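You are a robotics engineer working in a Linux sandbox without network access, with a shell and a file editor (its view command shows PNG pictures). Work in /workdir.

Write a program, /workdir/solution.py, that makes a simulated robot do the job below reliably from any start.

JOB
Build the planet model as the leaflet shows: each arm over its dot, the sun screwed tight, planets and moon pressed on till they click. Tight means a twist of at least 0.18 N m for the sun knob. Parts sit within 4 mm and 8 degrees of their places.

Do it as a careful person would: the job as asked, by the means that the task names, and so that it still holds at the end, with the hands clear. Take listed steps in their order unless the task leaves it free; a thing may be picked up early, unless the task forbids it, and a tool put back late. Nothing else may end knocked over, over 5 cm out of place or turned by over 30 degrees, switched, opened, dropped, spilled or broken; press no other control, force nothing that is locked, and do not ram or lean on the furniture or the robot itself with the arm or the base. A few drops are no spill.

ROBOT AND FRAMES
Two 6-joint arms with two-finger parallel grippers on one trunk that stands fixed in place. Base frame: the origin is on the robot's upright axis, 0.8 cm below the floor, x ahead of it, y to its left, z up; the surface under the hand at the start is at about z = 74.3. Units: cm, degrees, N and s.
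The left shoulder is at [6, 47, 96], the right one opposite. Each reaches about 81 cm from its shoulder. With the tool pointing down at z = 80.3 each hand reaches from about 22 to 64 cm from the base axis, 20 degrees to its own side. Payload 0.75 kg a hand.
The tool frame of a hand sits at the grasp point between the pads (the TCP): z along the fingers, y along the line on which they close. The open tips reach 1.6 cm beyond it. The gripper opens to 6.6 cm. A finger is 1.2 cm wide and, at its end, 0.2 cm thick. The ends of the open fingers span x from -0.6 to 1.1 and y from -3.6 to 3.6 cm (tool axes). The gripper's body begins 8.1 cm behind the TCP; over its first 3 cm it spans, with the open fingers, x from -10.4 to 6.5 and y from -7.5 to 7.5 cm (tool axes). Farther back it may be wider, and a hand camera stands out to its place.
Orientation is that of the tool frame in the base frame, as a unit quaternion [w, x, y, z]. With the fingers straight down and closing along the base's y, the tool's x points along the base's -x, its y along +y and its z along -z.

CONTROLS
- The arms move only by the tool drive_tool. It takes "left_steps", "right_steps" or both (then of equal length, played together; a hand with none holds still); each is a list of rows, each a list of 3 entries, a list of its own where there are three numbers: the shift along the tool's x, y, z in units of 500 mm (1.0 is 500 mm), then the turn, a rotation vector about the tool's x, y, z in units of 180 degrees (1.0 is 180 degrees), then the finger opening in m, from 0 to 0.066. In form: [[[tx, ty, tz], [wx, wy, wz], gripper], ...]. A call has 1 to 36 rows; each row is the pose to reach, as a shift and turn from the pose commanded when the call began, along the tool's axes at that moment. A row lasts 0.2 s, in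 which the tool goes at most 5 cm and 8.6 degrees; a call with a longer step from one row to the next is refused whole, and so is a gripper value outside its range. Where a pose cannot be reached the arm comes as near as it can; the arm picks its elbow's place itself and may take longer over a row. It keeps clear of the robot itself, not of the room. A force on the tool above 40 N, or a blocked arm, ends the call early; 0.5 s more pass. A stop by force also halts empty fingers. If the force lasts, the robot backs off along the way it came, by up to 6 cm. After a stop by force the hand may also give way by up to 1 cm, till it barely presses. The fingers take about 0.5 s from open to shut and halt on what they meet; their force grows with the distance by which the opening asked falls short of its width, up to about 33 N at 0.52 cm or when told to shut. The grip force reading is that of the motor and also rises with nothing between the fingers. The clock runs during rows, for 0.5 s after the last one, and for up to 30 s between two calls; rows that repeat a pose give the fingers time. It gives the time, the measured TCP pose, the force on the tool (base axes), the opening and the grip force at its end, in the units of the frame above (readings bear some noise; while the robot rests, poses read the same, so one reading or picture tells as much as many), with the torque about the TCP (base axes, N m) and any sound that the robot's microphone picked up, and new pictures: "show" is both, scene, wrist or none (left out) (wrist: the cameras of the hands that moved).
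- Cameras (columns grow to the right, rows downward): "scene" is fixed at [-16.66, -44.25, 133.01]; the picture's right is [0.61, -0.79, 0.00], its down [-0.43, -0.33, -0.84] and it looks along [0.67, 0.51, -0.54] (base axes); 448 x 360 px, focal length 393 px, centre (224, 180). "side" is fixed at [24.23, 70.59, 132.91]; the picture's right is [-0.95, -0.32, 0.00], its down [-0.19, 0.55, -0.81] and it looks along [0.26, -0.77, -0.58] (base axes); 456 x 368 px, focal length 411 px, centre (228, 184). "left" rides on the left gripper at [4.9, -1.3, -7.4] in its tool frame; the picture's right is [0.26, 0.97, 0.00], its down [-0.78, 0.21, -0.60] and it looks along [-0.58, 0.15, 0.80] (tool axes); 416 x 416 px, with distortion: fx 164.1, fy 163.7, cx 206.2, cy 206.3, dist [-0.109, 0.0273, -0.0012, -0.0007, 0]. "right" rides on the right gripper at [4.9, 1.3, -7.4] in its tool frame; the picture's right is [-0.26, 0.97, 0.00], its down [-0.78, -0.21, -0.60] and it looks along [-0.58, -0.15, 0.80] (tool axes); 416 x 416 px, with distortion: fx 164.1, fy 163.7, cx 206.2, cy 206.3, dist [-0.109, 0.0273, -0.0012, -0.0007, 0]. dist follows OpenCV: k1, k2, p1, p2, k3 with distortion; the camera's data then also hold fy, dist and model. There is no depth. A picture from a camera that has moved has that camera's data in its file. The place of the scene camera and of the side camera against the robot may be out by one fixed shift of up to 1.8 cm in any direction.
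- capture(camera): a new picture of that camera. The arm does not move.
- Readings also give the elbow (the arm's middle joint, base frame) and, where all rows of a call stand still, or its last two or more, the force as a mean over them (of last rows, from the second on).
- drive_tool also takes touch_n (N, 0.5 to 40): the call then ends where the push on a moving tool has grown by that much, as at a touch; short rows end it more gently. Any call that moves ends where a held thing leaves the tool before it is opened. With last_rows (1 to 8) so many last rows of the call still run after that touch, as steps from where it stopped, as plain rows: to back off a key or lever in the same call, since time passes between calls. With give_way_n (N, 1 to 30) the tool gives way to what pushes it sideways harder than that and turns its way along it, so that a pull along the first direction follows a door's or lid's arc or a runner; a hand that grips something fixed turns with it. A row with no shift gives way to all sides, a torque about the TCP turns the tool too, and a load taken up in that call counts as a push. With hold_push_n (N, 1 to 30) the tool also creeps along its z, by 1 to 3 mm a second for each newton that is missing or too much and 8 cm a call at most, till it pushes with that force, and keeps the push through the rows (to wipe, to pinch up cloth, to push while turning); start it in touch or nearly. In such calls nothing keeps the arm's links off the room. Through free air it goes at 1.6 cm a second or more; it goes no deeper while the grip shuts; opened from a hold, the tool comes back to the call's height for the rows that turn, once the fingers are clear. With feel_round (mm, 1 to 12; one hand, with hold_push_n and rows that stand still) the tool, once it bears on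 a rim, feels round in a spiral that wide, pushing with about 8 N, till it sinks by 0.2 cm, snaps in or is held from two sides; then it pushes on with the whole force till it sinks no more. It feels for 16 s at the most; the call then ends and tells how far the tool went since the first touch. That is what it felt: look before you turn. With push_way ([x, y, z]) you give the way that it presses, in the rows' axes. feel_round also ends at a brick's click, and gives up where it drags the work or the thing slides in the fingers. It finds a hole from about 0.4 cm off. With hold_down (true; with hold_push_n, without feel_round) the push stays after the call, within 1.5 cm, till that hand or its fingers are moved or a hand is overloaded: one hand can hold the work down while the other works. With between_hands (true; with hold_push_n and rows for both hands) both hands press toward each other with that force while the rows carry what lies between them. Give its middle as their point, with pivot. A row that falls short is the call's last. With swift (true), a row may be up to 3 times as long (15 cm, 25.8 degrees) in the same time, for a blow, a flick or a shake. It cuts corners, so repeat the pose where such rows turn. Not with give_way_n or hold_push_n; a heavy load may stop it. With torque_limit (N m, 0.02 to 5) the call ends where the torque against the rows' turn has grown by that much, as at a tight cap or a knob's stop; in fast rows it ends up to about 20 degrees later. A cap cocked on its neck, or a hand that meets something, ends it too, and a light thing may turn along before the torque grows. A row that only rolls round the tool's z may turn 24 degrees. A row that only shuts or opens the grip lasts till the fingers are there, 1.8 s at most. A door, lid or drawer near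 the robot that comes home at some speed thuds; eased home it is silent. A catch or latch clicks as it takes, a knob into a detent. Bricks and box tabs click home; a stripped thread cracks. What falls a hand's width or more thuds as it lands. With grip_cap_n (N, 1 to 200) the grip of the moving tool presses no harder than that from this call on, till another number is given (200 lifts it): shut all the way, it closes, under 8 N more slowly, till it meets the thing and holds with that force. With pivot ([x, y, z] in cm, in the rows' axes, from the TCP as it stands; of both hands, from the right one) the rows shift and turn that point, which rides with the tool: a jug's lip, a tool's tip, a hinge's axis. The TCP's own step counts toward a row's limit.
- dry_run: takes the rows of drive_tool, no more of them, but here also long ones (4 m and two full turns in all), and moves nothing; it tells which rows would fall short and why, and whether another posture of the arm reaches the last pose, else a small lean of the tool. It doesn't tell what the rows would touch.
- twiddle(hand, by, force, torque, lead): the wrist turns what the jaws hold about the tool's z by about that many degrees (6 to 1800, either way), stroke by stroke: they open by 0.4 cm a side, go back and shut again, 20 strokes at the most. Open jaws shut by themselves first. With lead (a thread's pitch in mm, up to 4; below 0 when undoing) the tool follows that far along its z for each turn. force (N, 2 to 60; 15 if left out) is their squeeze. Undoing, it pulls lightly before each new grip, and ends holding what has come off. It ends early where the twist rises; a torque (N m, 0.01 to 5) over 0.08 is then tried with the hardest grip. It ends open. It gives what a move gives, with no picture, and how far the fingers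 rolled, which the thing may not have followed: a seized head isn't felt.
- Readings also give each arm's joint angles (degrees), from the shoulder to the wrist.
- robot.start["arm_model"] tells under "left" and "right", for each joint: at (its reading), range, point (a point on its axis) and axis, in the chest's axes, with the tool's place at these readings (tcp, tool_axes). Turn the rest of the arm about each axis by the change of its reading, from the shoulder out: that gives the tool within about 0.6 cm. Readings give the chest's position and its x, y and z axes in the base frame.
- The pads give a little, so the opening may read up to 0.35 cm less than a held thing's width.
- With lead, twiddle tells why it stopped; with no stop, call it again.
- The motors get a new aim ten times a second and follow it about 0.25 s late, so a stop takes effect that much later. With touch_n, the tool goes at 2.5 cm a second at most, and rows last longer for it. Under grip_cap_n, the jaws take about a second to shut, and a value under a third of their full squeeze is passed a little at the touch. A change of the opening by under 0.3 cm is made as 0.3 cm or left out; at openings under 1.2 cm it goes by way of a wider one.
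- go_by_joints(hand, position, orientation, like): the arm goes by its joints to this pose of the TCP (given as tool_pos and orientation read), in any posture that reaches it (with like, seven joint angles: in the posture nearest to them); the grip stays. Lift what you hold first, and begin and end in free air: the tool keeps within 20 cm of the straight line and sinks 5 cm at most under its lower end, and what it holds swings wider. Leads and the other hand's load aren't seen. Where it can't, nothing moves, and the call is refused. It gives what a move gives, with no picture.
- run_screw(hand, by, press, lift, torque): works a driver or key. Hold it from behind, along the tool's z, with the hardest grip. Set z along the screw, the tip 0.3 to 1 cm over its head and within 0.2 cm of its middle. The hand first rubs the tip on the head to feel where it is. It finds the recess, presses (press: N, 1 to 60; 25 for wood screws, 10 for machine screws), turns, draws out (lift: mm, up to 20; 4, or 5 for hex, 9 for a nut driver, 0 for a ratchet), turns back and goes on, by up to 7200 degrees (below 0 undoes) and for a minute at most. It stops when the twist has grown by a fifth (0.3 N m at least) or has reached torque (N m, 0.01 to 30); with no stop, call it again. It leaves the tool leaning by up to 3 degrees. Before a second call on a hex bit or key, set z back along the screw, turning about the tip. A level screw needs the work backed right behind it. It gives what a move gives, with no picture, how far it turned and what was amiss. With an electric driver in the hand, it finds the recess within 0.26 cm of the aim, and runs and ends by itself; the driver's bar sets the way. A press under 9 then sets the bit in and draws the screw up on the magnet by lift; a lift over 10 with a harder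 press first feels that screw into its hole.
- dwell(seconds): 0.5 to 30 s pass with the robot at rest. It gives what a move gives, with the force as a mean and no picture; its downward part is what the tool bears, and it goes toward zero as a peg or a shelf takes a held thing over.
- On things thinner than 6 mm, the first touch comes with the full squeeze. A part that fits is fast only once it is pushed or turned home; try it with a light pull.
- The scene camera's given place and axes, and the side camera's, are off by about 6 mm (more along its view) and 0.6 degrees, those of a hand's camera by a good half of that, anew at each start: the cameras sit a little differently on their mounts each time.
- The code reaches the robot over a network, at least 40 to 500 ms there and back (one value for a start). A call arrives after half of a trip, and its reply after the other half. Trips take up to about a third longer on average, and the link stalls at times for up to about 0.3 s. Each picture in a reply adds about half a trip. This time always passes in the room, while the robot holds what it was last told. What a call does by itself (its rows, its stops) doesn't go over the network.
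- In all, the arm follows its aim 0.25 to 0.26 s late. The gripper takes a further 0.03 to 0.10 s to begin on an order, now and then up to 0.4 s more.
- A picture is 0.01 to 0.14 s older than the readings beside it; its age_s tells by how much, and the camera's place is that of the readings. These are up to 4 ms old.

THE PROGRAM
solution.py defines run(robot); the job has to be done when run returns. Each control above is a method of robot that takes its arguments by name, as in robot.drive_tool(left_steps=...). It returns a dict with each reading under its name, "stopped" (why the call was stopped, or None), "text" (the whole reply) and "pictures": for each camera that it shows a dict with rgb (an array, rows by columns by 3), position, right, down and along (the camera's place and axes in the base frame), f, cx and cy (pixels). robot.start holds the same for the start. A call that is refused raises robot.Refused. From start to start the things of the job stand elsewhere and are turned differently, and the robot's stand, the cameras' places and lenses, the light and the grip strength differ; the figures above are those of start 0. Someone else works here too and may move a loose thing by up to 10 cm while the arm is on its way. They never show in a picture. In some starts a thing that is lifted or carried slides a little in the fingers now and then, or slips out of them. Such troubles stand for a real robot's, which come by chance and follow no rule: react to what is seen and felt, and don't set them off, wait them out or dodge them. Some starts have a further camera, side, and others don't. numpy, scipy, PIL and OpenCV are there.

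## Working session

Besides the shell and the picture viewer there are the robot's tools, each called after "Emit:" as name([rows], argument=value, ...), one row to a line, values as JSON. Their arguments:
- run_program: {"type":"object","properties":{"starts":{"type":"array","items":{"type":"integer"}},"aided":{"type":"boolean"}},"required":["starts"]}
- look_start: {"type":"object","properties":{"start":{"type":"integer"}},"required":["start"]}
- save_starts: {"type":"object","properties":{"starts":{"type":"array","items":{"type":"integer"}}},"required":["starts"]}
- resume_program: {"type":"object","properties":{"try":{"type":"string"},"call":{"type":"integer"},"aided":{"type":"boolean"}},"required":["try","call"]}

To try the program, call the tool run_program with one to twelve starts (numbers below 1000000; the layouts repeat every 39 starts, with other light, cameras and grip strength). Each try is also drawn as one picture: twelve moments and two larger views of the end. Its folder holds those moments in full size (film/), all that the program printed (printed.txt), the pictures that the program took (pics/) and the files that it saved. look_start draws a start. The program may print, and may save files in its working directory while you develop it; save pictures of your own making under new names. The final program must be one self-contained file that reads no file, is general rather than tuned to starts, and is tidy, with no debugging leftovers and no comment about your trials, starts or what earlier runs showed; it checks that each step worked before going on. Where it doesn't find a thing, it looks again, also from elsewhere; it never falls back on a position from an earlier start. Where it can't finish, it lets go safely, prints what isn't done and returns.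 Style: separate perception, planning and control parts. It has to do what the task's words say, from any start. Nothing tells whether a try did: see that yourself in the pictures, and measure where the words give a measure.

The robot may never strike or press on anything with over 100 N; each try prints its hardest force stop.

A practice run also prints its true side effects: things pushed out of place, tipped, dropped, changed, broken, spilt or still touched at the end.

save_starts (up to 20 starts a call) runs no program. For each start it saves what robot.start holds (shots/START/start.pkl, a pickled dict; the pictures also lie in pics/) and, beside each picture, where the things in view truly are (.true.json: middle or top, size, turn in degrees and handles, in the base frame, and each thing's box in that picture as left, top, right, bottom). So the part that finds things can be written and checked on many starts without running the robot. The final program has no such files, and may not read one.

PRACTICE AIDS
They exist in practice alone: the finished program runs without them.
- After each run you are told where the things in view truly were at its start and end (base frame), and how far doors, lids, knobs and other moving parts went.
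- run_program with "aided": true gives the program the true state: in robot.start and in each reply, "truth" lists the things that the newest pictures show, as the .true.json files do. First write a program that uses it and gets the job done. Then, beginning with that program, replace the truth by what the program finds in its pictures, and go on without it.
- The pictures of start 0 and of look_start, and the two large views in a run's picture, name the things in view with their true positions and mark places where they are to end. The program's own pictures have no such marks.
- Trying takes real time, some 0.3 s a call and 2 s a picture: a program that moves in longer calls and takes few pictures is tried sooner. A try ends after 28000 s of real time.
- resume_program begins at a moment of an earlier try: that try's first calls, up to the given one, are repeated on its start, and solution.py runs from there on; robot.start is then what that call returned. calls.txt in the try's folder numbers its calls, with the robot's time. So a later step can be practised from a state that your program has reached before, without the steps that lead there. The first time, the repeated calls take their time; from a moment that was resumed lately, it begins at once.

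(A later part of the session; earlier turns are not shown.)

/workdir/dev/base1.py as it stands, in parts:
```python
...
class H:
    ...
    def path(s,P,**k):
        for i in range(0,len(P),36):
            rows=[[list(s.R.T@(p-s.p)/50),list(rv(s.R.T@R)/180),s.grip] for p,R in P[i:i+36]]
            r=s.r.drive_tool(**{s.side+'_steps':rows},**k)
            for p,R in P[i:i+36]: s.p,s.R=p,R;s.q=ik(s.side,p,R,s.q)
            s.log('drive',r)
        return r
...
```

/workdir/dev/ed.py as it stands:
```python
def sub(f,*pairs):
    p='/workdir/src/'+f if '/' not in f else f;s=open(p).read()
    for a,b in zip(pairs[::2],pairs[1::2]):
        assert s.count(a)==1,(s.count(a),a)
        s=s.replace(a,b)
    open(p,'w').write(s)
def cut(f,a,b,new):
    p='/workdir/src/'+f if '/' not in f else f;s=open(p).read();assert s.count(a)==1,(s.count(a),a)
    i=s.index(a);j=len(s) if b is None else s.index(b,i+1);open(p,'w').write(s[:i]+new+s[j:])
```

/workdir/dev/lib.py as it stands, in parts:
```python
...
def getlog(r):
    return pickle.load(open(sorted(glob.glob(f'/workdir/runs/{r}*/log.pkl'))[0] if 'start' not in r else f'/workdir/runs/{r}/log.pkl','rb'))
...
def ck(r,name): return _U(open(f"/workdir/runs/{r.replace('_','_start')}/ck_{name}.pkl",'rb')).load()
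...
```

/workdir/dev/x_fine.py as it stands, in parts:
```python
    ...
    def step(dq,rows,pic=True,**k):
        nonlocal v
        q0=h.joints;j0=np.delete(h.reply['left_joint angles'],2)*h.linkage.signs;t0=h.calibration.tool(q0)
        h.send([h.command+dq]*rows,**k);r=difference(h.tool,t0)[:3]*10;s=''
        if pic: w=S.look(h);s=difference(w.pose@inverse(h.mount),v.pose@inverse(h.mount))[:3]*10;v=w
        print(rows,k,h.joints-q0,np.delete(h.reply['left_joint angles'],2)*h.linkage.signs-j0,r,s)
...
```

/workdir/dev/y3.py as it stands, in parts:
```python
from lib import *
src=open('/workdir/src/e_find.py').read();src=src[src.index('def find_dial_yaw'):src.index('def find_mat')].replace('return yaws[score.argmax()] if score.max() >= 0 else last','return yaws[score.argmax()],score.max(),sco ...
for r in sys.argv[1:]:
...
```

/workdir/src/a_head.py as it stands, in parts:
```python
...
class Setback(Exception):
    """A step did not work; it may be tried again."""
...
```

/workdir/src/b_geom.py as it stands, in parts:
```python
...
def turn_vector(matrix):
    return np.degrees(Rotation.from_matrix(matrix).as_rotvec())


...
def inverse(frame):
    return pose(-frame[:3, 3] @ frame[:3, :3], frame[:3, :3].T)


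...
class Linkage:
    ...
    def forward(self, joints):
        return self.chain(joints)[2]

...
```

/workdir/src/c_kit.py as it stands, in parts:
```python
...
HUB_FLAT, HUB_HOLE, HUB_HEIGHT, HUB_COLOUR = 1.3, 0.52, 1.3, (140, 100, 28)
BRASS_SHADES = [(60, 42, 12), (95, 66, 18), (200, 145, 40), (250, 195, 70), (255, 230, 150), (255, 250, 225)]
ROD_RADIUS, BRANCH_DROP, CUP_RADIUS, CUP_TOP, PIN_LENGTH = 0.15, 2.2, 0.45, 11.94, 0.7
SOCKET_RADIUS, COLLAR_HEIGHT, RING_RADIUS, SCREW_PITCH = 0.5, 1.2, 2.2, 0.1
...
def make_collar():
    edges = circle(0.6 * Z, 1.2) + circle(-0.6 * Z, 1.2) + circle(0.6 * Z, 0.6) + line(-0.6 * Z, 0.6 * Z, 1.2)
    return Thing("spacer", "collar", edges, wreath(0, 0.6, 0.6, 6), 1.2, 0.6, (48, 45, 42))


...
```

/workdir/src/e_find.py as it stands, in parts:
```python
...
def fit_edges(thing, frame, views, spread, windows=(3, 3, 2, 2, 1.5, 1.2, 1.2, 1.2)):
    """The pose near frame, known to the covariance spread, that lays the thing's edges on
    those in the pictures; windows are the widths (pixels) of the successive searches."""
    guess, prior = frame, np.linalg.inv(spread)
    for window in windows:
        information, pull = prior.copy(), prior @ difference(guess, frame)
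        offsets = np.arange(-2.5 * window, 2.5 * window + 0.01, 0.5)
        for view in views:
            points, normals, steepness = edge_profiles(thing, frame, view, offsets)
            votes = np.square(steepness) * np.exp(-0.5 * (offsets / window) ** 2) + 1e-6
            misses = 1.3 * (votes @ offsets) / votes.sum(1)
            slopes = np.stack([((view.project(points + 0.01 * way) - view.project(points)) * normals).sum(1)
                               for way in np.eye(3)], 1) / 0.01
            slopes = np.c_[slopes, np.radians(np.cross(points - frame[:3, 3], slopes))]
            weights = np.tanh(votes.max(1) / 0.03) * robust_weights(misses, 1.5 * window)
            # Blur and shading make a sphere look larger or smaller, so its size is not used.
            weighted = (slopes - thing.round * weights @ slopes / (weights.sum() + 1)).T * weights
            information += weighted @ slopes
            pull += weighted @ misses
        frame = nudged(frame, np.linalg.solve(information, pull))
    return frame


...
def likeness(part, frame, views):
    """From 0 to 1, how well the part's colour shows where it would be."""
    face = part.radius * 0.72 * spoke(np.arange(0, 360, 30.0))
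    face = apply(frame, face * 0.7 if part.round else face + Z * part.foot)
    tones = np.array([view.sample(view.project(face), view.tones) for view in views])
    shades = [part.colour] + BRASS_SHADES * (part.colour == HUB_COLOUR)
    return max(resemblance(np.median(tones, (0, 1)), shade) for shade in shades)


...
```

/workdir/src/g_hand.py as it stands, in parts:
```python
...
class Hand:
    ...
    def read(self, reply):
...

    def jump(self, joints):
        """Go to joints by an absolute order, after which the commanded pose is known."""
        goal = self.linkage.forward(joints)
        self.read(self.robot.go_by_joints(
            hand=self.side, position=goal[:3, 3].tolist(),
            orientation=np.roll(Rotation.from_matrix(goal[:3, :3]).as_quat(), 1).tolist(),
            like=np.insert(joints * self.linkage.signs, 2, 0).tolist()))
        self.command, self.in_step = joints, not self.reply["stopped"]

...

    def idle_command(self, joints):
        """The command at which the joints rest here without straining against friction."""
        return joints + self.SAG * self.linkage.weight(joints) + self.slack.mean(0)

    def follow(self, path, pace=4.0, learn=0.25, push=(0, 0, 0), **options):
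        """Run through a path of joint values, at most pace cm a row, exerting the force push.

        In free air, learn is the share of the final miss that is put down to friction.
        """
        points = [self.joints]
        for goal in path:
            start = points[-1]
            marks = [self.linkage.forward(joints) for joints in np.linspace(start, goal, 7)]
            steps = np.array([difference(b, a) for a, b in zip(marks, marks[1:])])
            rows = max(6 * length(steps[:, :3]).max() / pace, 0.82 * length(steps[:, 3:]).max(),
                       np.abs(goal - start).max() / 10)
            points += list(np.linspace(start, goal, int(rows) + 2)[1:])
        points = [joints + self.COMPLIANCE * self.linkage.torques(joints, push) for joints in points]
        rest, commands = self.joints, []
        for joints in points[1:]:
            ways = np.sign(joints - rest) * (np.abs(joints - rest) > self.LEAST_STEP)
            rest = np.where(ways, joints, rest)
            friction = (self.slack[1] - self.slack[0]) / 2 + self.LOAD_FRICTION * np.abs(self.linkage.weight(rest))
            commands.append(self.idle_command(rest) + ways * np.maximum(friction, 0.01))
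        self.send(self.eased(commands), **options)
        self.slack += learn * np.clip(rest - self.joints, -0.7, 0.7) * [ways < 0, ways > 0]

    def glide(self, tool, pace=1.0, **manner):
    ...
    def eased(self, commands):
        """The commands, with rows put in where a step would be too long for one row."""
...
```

```bash
cd /workdir && cp -r src bak/src_b && ls runs | tail -20 && sed -n 1,400p runs/024_start10/printed.txt | grep -v '^\s*$' | tail -90
```

```text
013_start3
014_start0
015_start0
016_start3
017_start3
018_start0
019_start0
020_start0
021_start0
022_start0
023_start0
024_start1
024_start10
024_start2
024_start3
024_start4
024_start5
024_start8
024_start9
025_start9
  hold 82 True [ 0.   -0.01 -0.03 -0.03  0.04 -1.33] tilt 0.1 2.3 ([51.4, 5.1, 89.2], -128.0, 0, [88.6, 89.8])
  hold 83 True [-0.05  0.02 -0.02 -0.03  0.02 -1.94] tilt 0.2 2.3 ([51.4, 5.3, 87.7], -126.0, 0, [87.1, 88.3])
  hold 84 True [-0.01 -0.03 -0.04 -0.05  0.03  0.25] tilt 0.1 2.3 ([51.4, 5.2, 87.7], -125.0, 0, [87.1, 88.3])
  down 0.0 0 [-0.12  0.09 -0.14  0.2   0.26 -0.07] [-5.1  4.3  2.8]
  home [-0.09  0.07 -0.17  0.08  0.25  0.15] [-3.8  1.8 13.8]
  end ([51.4, 5.3, 85.0], -124.0, 0, [84.4, 85.6]) ([51.4, 5.2, 80.3], 2.0, 0, [74.0, 86.6]) [2.48 5.88]
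checkpoint sunknob call 349
sun knob left lean 35 yb -90 cost 1.2 True 519.9
  fit 86 True [ 0.06 -0.1  -0.    0.    0.    0.  ]
  fit 87 True [ 0.01  0.   -0.    0.    0.   -0.  ]
  fit 88 True [ 0.  0. -0.  0.  0. -0.]
  at [-0.    0.02 -0.05  0.1   0.01 -0.03] [-0.4  2.4  3.3]
  closed 4.0 [-0.01  0.04 -0.09  0.31  0.34  0.27]
  hold 89 True [ 0.02 -0.05 -0.   -0.    0.   -0.  ] tilt 0.2 4.0 ([29.9, 1.2, 82.1], 89.0, 0, [80.0, 84.3])
  hold 90 True [-0.01  0.01 -0.    0.   -0.    0.  ] tilt 0.2 4.0 ([51.4, 5.3, 88.8], 98.0, 0, [86.7, 91.0])
  hover [ 0.03 -0.05  1.4  -0.17 -0.32  0.07]
  dip [ 0.02 -0.05  1.19 -0.12 -0.09  0.28] [0.8 0.5 7.8]
  in [ 0.01  0.01  0.73 -0.06  0.1   0.19] [-2.5  0.8  9.1]
  !! None stopped in row 21 (left hand): the torque grew by the amount asked; the commanded pose is now the measured one
  turned 2142 False [-0.02, 0.13, -0.37] ([51.3, 5.1, 87.7], 115.0, 0, [85.6, 89.9]) ([51.3, 5.1, 80.3], 1.0, 0, [74.0, 86.6])
  !! None stopped in row 4 (left hand): the torque grew by the amount asked; the commanded pose is now the measured one
  turned 0 True [-0.24, -0.04, -0.38] ([51.4, 5.0, 87.7], 20.0, 0, [85.5, 89.9]) ([51.4, 5.0, 80.3], 2.0, 0, [74.0, 86.6])
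checkpoint venusball call 528
venus ball left lean 30 yb -90 cost 1.4 True 916.8
  fit 112 True [ 0.01  0.01  0.   -0.    0.    0.  ]
  fit 113 True [-0.01  0.    0.   -0.    0.    0.  ]
  fit 114 True [ 0.   -0.01  0.   -0.    0.    0.  ]
  at [-0.19  0.29 -0.11  0.24  0.51  0.25] [2.3 0.2 1.6]
  closed 1.77 [-0.35  0.4  -0.18  0.41  0.67  0.15]
  hold 115 True [-0.02 -0.06  0.    0.   -0.    0.  ] tilt 0.3 1.77 ([40.8, 38.3, 81.3], -110.0, 0, [80.2, 82.5])
  pin [ 0.06 -0.01 -0.   -0.   -0.   -1.1 ] merit 0.47 [116, 117]
  hold 118 True [-0.06  0.01  0.    0.   -0.    0.  ] tilt 0.4 1.77 ([53.5, 9.7, 88.0], -12.0, 1, [86.8, 89.1])
  hover [ 0.05 -0.02  1.02 -0.13 -0.36 -0.04]
  dip [-0.07  0.01  0.23  0.22  0.48 -0.15] [-11.6   7.6   3.5]
  in [ 0.02 -0.04  0.18  0.02  0.28  0.  ] [ 2.2 -0.8 11.7]
  push 6.0 [ 0.07 -0.08  0.09 -0.14 -0.23 -0.22] [-2.1  0.3 14. ] 1.77
  push 8.0 [ 0.07 -0.07  0.08 -0.17 -0.13 -0.04] [ 2.9 -0.8 13.9] 1.77
  push 10.0 [ 0.04 -0.05  0.06 -0.06 -0.08 -0.12] [ 5.4 -3.3 17.3] 1.77
  push 12.0 [-0.13  0.08 -0.78  0.47  0.71 -0.14] [ 5.6 -5.  14.1] 1.55
  push 14.0 [-0.14  0.09 -0.8   0.55  0.64 -0.16] [ 4.6 -5.  17. ] 1.55
  push 16.0 [-0.16  0.1  -0.8   0.48  0.72 -0.1 ] [-3.7  0.7 17. ] 1.55
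  push 18.0 [-0.17  0.12 -0.81  0.49  0.75 -0.1 ] [ 0.2 -0.9 20.2] 1.52
  push 20.0 [-0.17  0.12 -0.82  0.5   0.75 -0.1 ] [ 2.5 -1.9 21.9] 1.52
  push 22.0 [-0.62  0.85 -2.85  2.11  2.73 -0.04] [ 5.7 -4.2 11.3] 0.35
  end ([53.4, 9.7, 87.2], 25.0, 0, [86.0, 88.3]) ([51.1, 5.0, 80.3], 3.0, 0, [74.0, 86.6])
venus ball left lean 30 yb -90 cost 1.7 True 974.6
  fit 120 True [-0.3   0.07  0.   -0.    0.    0.  ]
  fit 121 True [-0.   -0.01  0.   -0.    0.    0.  ]
  fit 122 True [ 0. -0.  0.  0. -0.  0.]
  at [-0.02 -0.07  0.08 -0.3   0.05  0.16] [ 6.  -5.5  1.4]
  closed 1.77 [ 0.05 -0.12  0.09 -0.62 -0.12  0.33]
  hold 123 True [ 0.06 -0.06  0.   -0.   -0.    0.  ] tilt 0.2 1.77 ([53.4, 9.7, 91.4], 26.0, 2, [90.2, 92.6])
  pin [ 0.01 -0.02  0.05  0.47 -0.18  0.  ] merit 0.56 [124, 125]
  hold 126 True [-0.    0.01  0.    0.    0.    0.  ] tilt 0.4 1.77 ([53.3, 9.7, 88.2], 12.0, 1, [87.0, 89.4])
  hover [ 0.05  0.    0.91 -0.06 -0.3   0.04]
  dip [-0.03 -0.    0.36 -0.04  0.19  0.03] [ 1.8 -1.   6.3]
  in [-0.01  0.04 -0.05  0.04  0.14  0.29] [ 6.9 -4.2  8.9]
  push 6.0 [-0.01  0.03 -0.07 -0.24  0.04  0.12] [ 3.2 -1.4 12. ] 1.77
  push 8.0 [-0.03  0.03 -0.08 -0.23  0.11  0.09] [ 2.8 -0.1 14.6] 1.77
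  push 10.0 [-0.03  0.04 -0.08 -0.15  0.06  0.04] [ 1.4  0.2 16.4] 1.77
  push 12.0 [-0.04  0.04 -0.09 -0.15  0.18  0.09] [ 1.1 -0.8 18.3] 1.77
  !! snap None
  push 14.0 [-0.07  0.11 -0.52  0.09  0.54  0.16] [-0.9  1.  17.4] 1.77
  end ([53.4, 9.7, 87.1], 8.0, 0, [85.9, 88.2]) ([51.1, 5.1, 80.3], 3.0, 0, [74.0, 86.6])
checkpoint mercuryball call 622
mercury ball right lean 35 yb -90 cost 1.7 True 477.8
  fit 128 True [-0.01  0.03  0.   -0.    0.   -0.  ]
  fit 129 True [ 0.   -0.01 -0.   -0.    0.   -0.  ]
  fit 130 True [-0.  0. -0. -0.  0. -0.]
  at [ 0.01  0.05  0.04  0.12 -0.13  0.09] [ 2.   1.6 -2.8]
  closed 1.43 [-0.05 -0.05 -0.01 -0.23  0.22 -0.05]
  hold 131 True [-0.01  0.    0.    0.    0.    0.  ] tilt 0.7 1.43 ([44.7, -13.5, 80.7], 32.0, 1, [79.8, 81.7])
  pin [ 0.02 -0.01 -0.08  0.93 -0.36  1.51] merit 0.65 [132, 133]
  hold 134 True [-0.02 -0.01  0.   -0.   -0.   -0.  ] tilt 0.3 1.43 ([49.4, 1.7, 87.8], 11.0, 0, [86.8, 88.7])
  hover [ 0.02  0.05  1.02 -0.15  0.25 -0.07]
  dip [-0.02  0.05  0.16 -0.52  0.73  0.01] [-11.8 -10.6   2.5]
  in [-0.02 -0.    0.17 -0.22  0.17 -0.13] [13.4 12.4  0. ]
  push 6.0 [-0.    0.02  0.12  0.16  0.07  0.11] [ 5.1  3.9 13.8] 1.43
  push 8.0 [-0.05 -0.02 -0.04 -0.05  0.22  0.28] [-2.8 -2.5 13.7] 1.4
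  push 10.0 [-0.06 -0.02 -0.08 -0.07  0.24  0.28] [ 7.5  5.9 15.7] 1.4
  push 12.0 [-0.08 -0.06 -0.15 -0.1   0.17  0.28] [-4.3 -3.3 16.2] 1.43
  push 14.0 [-0.1  -0.1  -0.21 -0.18  0.56 -0.1 ] [ 0.1 -1.2 17.5] 1.4
  push 16.0 [-0.13 -0.15 -0.26 -0.35  0.62 -0.  ] [ 0.9  0.4 20. ] 1.4
  push 18.0 [-0.13 -0.17 -0.31 -0.4   0.62  0.07] [-1.8 -1.2 21.8] 1.4
  !! None stopped in row 1 (right hand): the held thing left the tool; the commanded pose is now the measured one
Setback: stopped in row 1 (right hand): the held thing left the tool; the commanded pose is now the measured one
checkpoint mercuryball0 call 662
Stopped: the mercury ball is nowhere to be seen
Not done: mercury ball, mars ball, moon ball, earth ball, saturn ball, jupiter ball
real 2322 cpu 53 views 171
```

View /workdir/start0/pics/000_side.png

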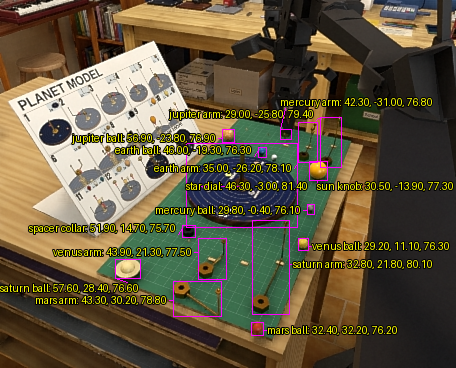

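```bash
cd /workdir && cat > /tmp/e1.py <<'EOF'
import sys; sys.path.insert(0,'/workdir/dev')
from ed import *
# --- kit
sub('c_kit.py',
'''BRASS_SHADES = [(60, 42, 12), (95, 66, 18), (200, 145, 40), (250, 195, 70), (255, 230, 150), (255, 250, 225)]
''','''COLLAR_COLOUR = (48, 45, 42)
# Polished faces run from dark to glaring with the light.
SHADES = {HUB_COLOUR: [(60, 42, 12), (95, 66, 18), (200, 145, 40), (250, 195, 70), (255, 230, 150), (255, 250, 225)],
          COLLAR_COLOUR: [(90, 83, 75), (150, 138, 122)]}
''',
'1.2, 0.6, (48, 45, 42))','1.2, 0.6, COLLAR_COLOUR)')
sub('e_find.py',
'shades = [part.colour] + BRASS_SHADES * (part.colour == HUB_COLOUR)','shades = [part.colour] + SHADES.get(part.colour, [])',
'''            # Blur and shading make a sphere look larger or smaller, so its size is not used.
            weighted = (slopes - thing.round * weights @ slopes / (weights.sum() + 1)).T * weights''',
'''            # Blur and shading make a small sphere look larger or smaller, so its size is not used.
            weighted = (slopes - (thing.kind == "ball") * weights @ slopes / (weights.sum() + 1)).T * weights''')
# --- hand
cut('g_hand.py','    def jump(self, joints):','    def idle_command','''    def order(self, control, **arguments):
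        """Make a call that moves this arm; a stop or a refusal is a setback."""
        try:
            self.read(getattr(self.robot, control)(**arguments))
        except self.robot.Refused as refusal:
            raise Setback(f"refused: {refusal}") from None
        short = any(words in self.reply["text"] for words in ("out of reach", "approached as far as"))
        if self.reply["stopped"] or short:
            self.command, self.in_step = self.joints, False
            raise Setback(self.reply["stopped"] or f"the {self.side} arm fell short")

    def jump(self, joints):
        """Go to joints by an absolute order, after which the commanded pose is known."""
        goal = self.linkage.forward(joints)
        self.order("go_by_joints", hand=self.side, position=goal[:3, 3].tolist(),
                   orientation=np.roll(Rotation.from_matrix(goal[:3, :3]).as_quat(), 1).tolist(),
                   like=np.insert(joints * self.linkage.signs, 2, 0).tolist())
        self.command, self.in_step = joints, True

    def send(self, commands, **options):
        """Play joint commands, one a row."""
        commands = self.eased(commands)
        for first in range(0, len(commands), 36):
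            batch = commands[first:first + 36]
            origin = inverse(self.linkage.forward(self.command))
            steps = [origin @ self.linkage.forward(command) for command in batch]
            rows = [[(step[:3, 3] / 50).tolist(), (turn_vector(step[:3, :3]) / 180).tolist(),
                     min(float(self.opening) / 100, 0.066)] for step in steps]
            self.order("drive_tool", **{f"{self.side}_steps": rows}, **options)
            self.command = batch[-1]

''')
sub('g_hand.py','''        self.send(self.eased(commands), **options)
        self.slack += learn * np.clip(rest - self.joints, -0.7, 0.7) * [ways < 0, ways > 0]
''','''        self.send(commands, **options)
        self.slack = np.clip(self.slack + learn * np.clip(rest - self.joints, -0.7, 0.7) * [ways < 0, ways > 0], -1, 1)
''')
EOF
python3 /tmp/e1.py
cat > /tmp/q.py <<'EOF'
import sys; sys.path.insert(0,'/workdir/dev')
from lib import *
import collections,re
for s in (1,2,3,4,5,8,9,10):
    L=getlog(f'024_start{s}');C=collections.Counter()
    for n,k,r in L[1:]:
        if isinstance(r,str): C['REF '+r[:80]]+=1;continue
        for l in r['text'].split('\n'):
            if not re.match(r'(left_|right_|chest|clock)',l): C[re.sub(r'[-\d.]+','#',l)[:230]]+=1
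    print(s,*[f'\n   {v} {k}' for k,v in C.items()])
    for nm in ('spacercollar',):
        S=ck(f'024_{s}',nm);print([h.slack for h in S.hands])
EOF
python3 /tmp/q.py 2>&1 | head -120
```

```text
1 
   231 left joints allow a turn about the tool's z of: [#, #] 
   87 taken 
   29 right joints allow a turn about the tool's z of: [#, #]
[array([[-0.41, -0.39, -0.22, -0.01, -0.33, -1.37],
       [ 0.39,  0.14,  0.45,  1.31, -0.  ,  0.21]]), array([[-0.29, -0.26, -0.03, -0.25, -0.27, -0.36],
       [ 0.29,  0.12,  0.25,  0.12, -0.06,  0.36]])]
2 
   71 left joints allow a turn about the tool's z of: [#, #] 
   94 taken 
   182 right joints allow a turn about the tool's z of: [#, #]
[array([[-0.39, -0.1 , -0.52, -0.23, -0.3 , -0.51],
       [ 0.35,  0.12,  0.26,  0.27,  0.2 ,  0.15]]), array([[-0.34, -0.5 ,  0.04, -0.34, -0.29, -0.39],
       [ 0.29, -0.05,  0.7 ,  0.21,  0.01,  0.59]])]
3 
   438 left joints allow a turn about the tool's z of: [#, #] 
   134 taken 
   77 right joints allow a turn about the tool's z of: [#, #] 
   2 stopped in row # (left hand): the torque grew by the amount asked; the commanded pose is now the measured one 
   1 REF row 1 steps farther than a row can; nothing moved
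[array([[-0.34, -0.23, -0.19, -0.08, -0.18, -0.28],
       [ 0.29,  0.26,  0.22,  0.27, -0.07,  0.13]]), array([[-0.31, -0.39, -0.17, -0.1 , -0.34, -0.35],
       [ 0.31,  0.04,  0.3 ,  0.12, -0.12,  0.3 ]])]
4 
   472 left joints allow a turn about the tool's z of: [#, #] 
   137 taken 
   72 right joints allow a turn about the tool's z of: [#, #] 
   1 stopped in row # (right hand): the held thing left the tool; the commanded pose is now the measured one 
   2 stopped in row # (left hand): the torque grew by the amount asked; the commanded pose is now the measured one 
   1 heard: snap 
   1 REF row 1 steps farther than a row can; nothing moved
[array([[-0.46, -1.08,  0.13,  0.4 , -0.35, -0.83],
       [ 0.42, -0.34,  1.11,  0.63, -0.07, -0.25]]), array([[-0.34, -0.27, -0.36, -0.34, -0.3 , -0.23],
       [ 0.29,  0.25,  0.43,  0.02,  0.09,  0.41]])]
5 
   470 left joints allow a turn about the tool's z of: [#, #] 
   129 taken 
   53 right joints allow a turn about the tool's z of: [#, #] 
   2 stopped in row # (left hand): the torque grew by the amount asked; the commanded pose is now the measured one 
   1 heard: snap 
   1 REF row 1 steps farther than a row can; nothing moved
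[array([[-0.37, -0.42, -0.58, -0.16, -0.21, -0.32],
       [ 0.3 ,  0.15,  0.3 ,  0.16,  0.16,  0.18]]), array([[-0.37, -0.29, -0.2 , -0.24, -0.04, -0.31],
       [ 0.39,  0.33,  0.26,  0.11,  0.04,  0.39]])]
8 
   248 left joints allow a turn about the tool's z of: [#, #] 
   127 taken 
   121 right joints allow a turn about the tool's z of: [#, #]
[array([[-0.41, -0.25, -0.22, -0.25, -0.38, -0.4 ],
       [ 0.37,  0.32,  0.11,  0.21, -0.1 ,  0.49]]), array([[-0.17, -0.23, -0.41, -0.04, -0.16, -0.27],
       [ 0.27,  0.39,  0.44,  0.33,  0.26,  0.4 ]])]
9 
   347 left joints allow a turn about the tool's z of: [#, #] 
   122 taken 
   70 right joints allow a turn about the tool's z of: [#, #] 
   2 stopped in row # (left hand): the torque grew by the amount asked; the commanded pose is now the measured one 
   9 left hand out of reach, approached as far as the arm can: row # (row #: the arm would meet the robot's body; short by # cm and # degrees) 
   1 REF row 1 steps farther than a row can; nothing moved
[array([[-0.24, -0.32, -0.31, -0.14, -0.09, -0.13],
       [ 0.35,  0.27,  0.01,  0.  ,  0.09,  0.35]]), array([[-0.27, -0.2 , -0.34, -0.15,  0.08, -0.23],
       [ 0.19,  0.36,  0.22,  0.24,  0.14,  0.41]])]
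10 
   403 left joints allow a turn about the tool's z of: [#, #] 
   171 taken 
   162 right joints allow a turn about the tool's z of: [#, #] 
   2 stopped in row # (left hand): the torque grew by the amount asked; the commanded pose is now the measured one 
   1 heard: snap 
   1 stopped in row # (right hand): the held thing left the tool; the commanded pose is now the measured one
[array([[-0.19, -0.29, -0.41, -0.07, -0.18, -0.27],
       [ 0.34,  0.19,  0.39,  0.19,  0.21,  0.26]]), array([[-0.3 , -0.38, -0.18, -0.22, -0.27, -0.32],
       [ 0.25,  0.24,  0.25,  0.31,  0.02,  0.41]])]
```

```bash
cd /workdir && cat dev/u9.py dev/u6.py dev/par.sh; cat dev/y6.py | head -40
```

```text
from lib import *
for n in map(int,sys.argv[1:]):
    sc,H,pl=true_world(n);txt='%2d'%n;t0=time.time()
    c=sc.dial.pose[:3,3];sc.mat=np.array([c+[-19,-33,-.8],c+[14,33,0]])
    for p in sc.parts:
        if p.pose is not None: p.pose[2,3]=p.foot
    for p in sc.parts:
        txt+=' '
        for k in range(4):
            if p.pose is None: break
            try: m,fin=pl.next_move(p)
            except Blocked as e: txt+=f'[{e}]';break
            txt+='%s%.0f%s'%(m.hand.side[0],np.degrees(np.arcsin(m.grasp[2,0])),'c'*int(p.kind=='arm' and abs(wrap(bearing(m.grasp[:,1])-90,60))<5))
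            if fin: break
            txt+='>' if m.target[2,3]-p.foot<1 else '^';p.pose=m.target
        p.pose=sc.seat(p);p.fitted=True
    print(txt,'%.0fs'%(time.time()-t0))
from lib import *
for n in map(int,sys.argv[1:]):
    V,o=sv(n);t0=time.time();c=o['centre'];m=Mosaic(V,c+[-30,-44],c+[36,44])
    dial=make_dial();yaw=find_dial_yaw(c,best_views(V,np.r_[c,DIAL_TOP]));dial.pose=pose(np.r_[c,0],turn(Z*yaw));lf=make_leaflet();lf.pose=find_leaflet(lf,m)
    P=make_parts();F=find_parts(P,m,np.r_[dial.spheres(),lf.spheres()]);my=bearing(o['M'][:3,0])
    txt='%d yaw %.1f:'%(n,wrap(yaw-my-o['truth']['star dial']['yaw']))
    for p in P:
        if p not in F: txt+=f' MISS({p})';continue
        T=o['truth'][str(p)];t=true_pose(T,o['M']);e=length(t[:2,3]-F[p][:2,3])
        if e>.5: txt+=f' {e:.1f}({p})'
        txt+=' %+.0f'%(100*(F[p][2,3]-p.foot))
        if p.kind in('arm','collar') or p.name=='saturn': txt+='/%.0f'%(tilt(F[p])-T['tilt'])
        if T['tilt']>10: txt+='L'
    print(txt,'%.0fs'%(time.time()-t0))
    o['found']={str(p):f for p,f in F.items()};o['found'][str(dial)]=dial.pose;o['found'][str(lf)]=lf.pose;o['mat']=find_mat(m);pickle.dump(o,open(f'/workdir/tmp/sv{n}.pkl','wb'))
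# par.sh script args... : run a dev script over its arguments on both CPUs
s=$1; shift; echo "$@" | tr ' ' '\n' | OMP_NUM_THREADS=1 OPENBLAS_NUM_THREADS=1 xargs -P2 -n1 python3 $s
from lib import *
parts={str(p):p for p in make_parts()}
for r in (3,4,5,9,10):
    Vd=pickle.load(open(f'../runs/024_start{r}/views.pkl','rb'));t=''
    for i,d in enumerate(Vd[:-1]):
        if d['load'] in parts and parts[d['load']].round and d['width']>1:
            v=mkview(d);p=parts[v.load];f=v.pose@inverse(v.mount)@v.hold;f=fit_edges(p,f,[v],spread_of(.2,.01,.01,.01));o=np.arange(-3,3.1,.25);out=[]
            for T in (v.tones,np.sqrt(v.rgb)/5,v.rgb/100):
                v.tones=T;pts,n,s=edge_profiles(p,f,v,o);sg=np.sign(((v.project(pts)-v.project(f[:3,3]))*n).sum(1));w=s**4+1e-9;m=np.median(sg*(w@o)/w.sum(1));R=length(v.project(pts)-v.project(f[:3,3])).mean()
                out.append(m/R*length(f[:3,3]-v.position))
            if not(r==5 and 91<i<101): print(r,i,p,v.by,len(pts),np.array(out),'ztrue-z %.2f'%(np.mean(v.truth[str(p)]['foot_top_z'])+(p.foot-p.radius)/2-v.truth['star dial']['foot_top_z'][0]-f[2,3]))
```

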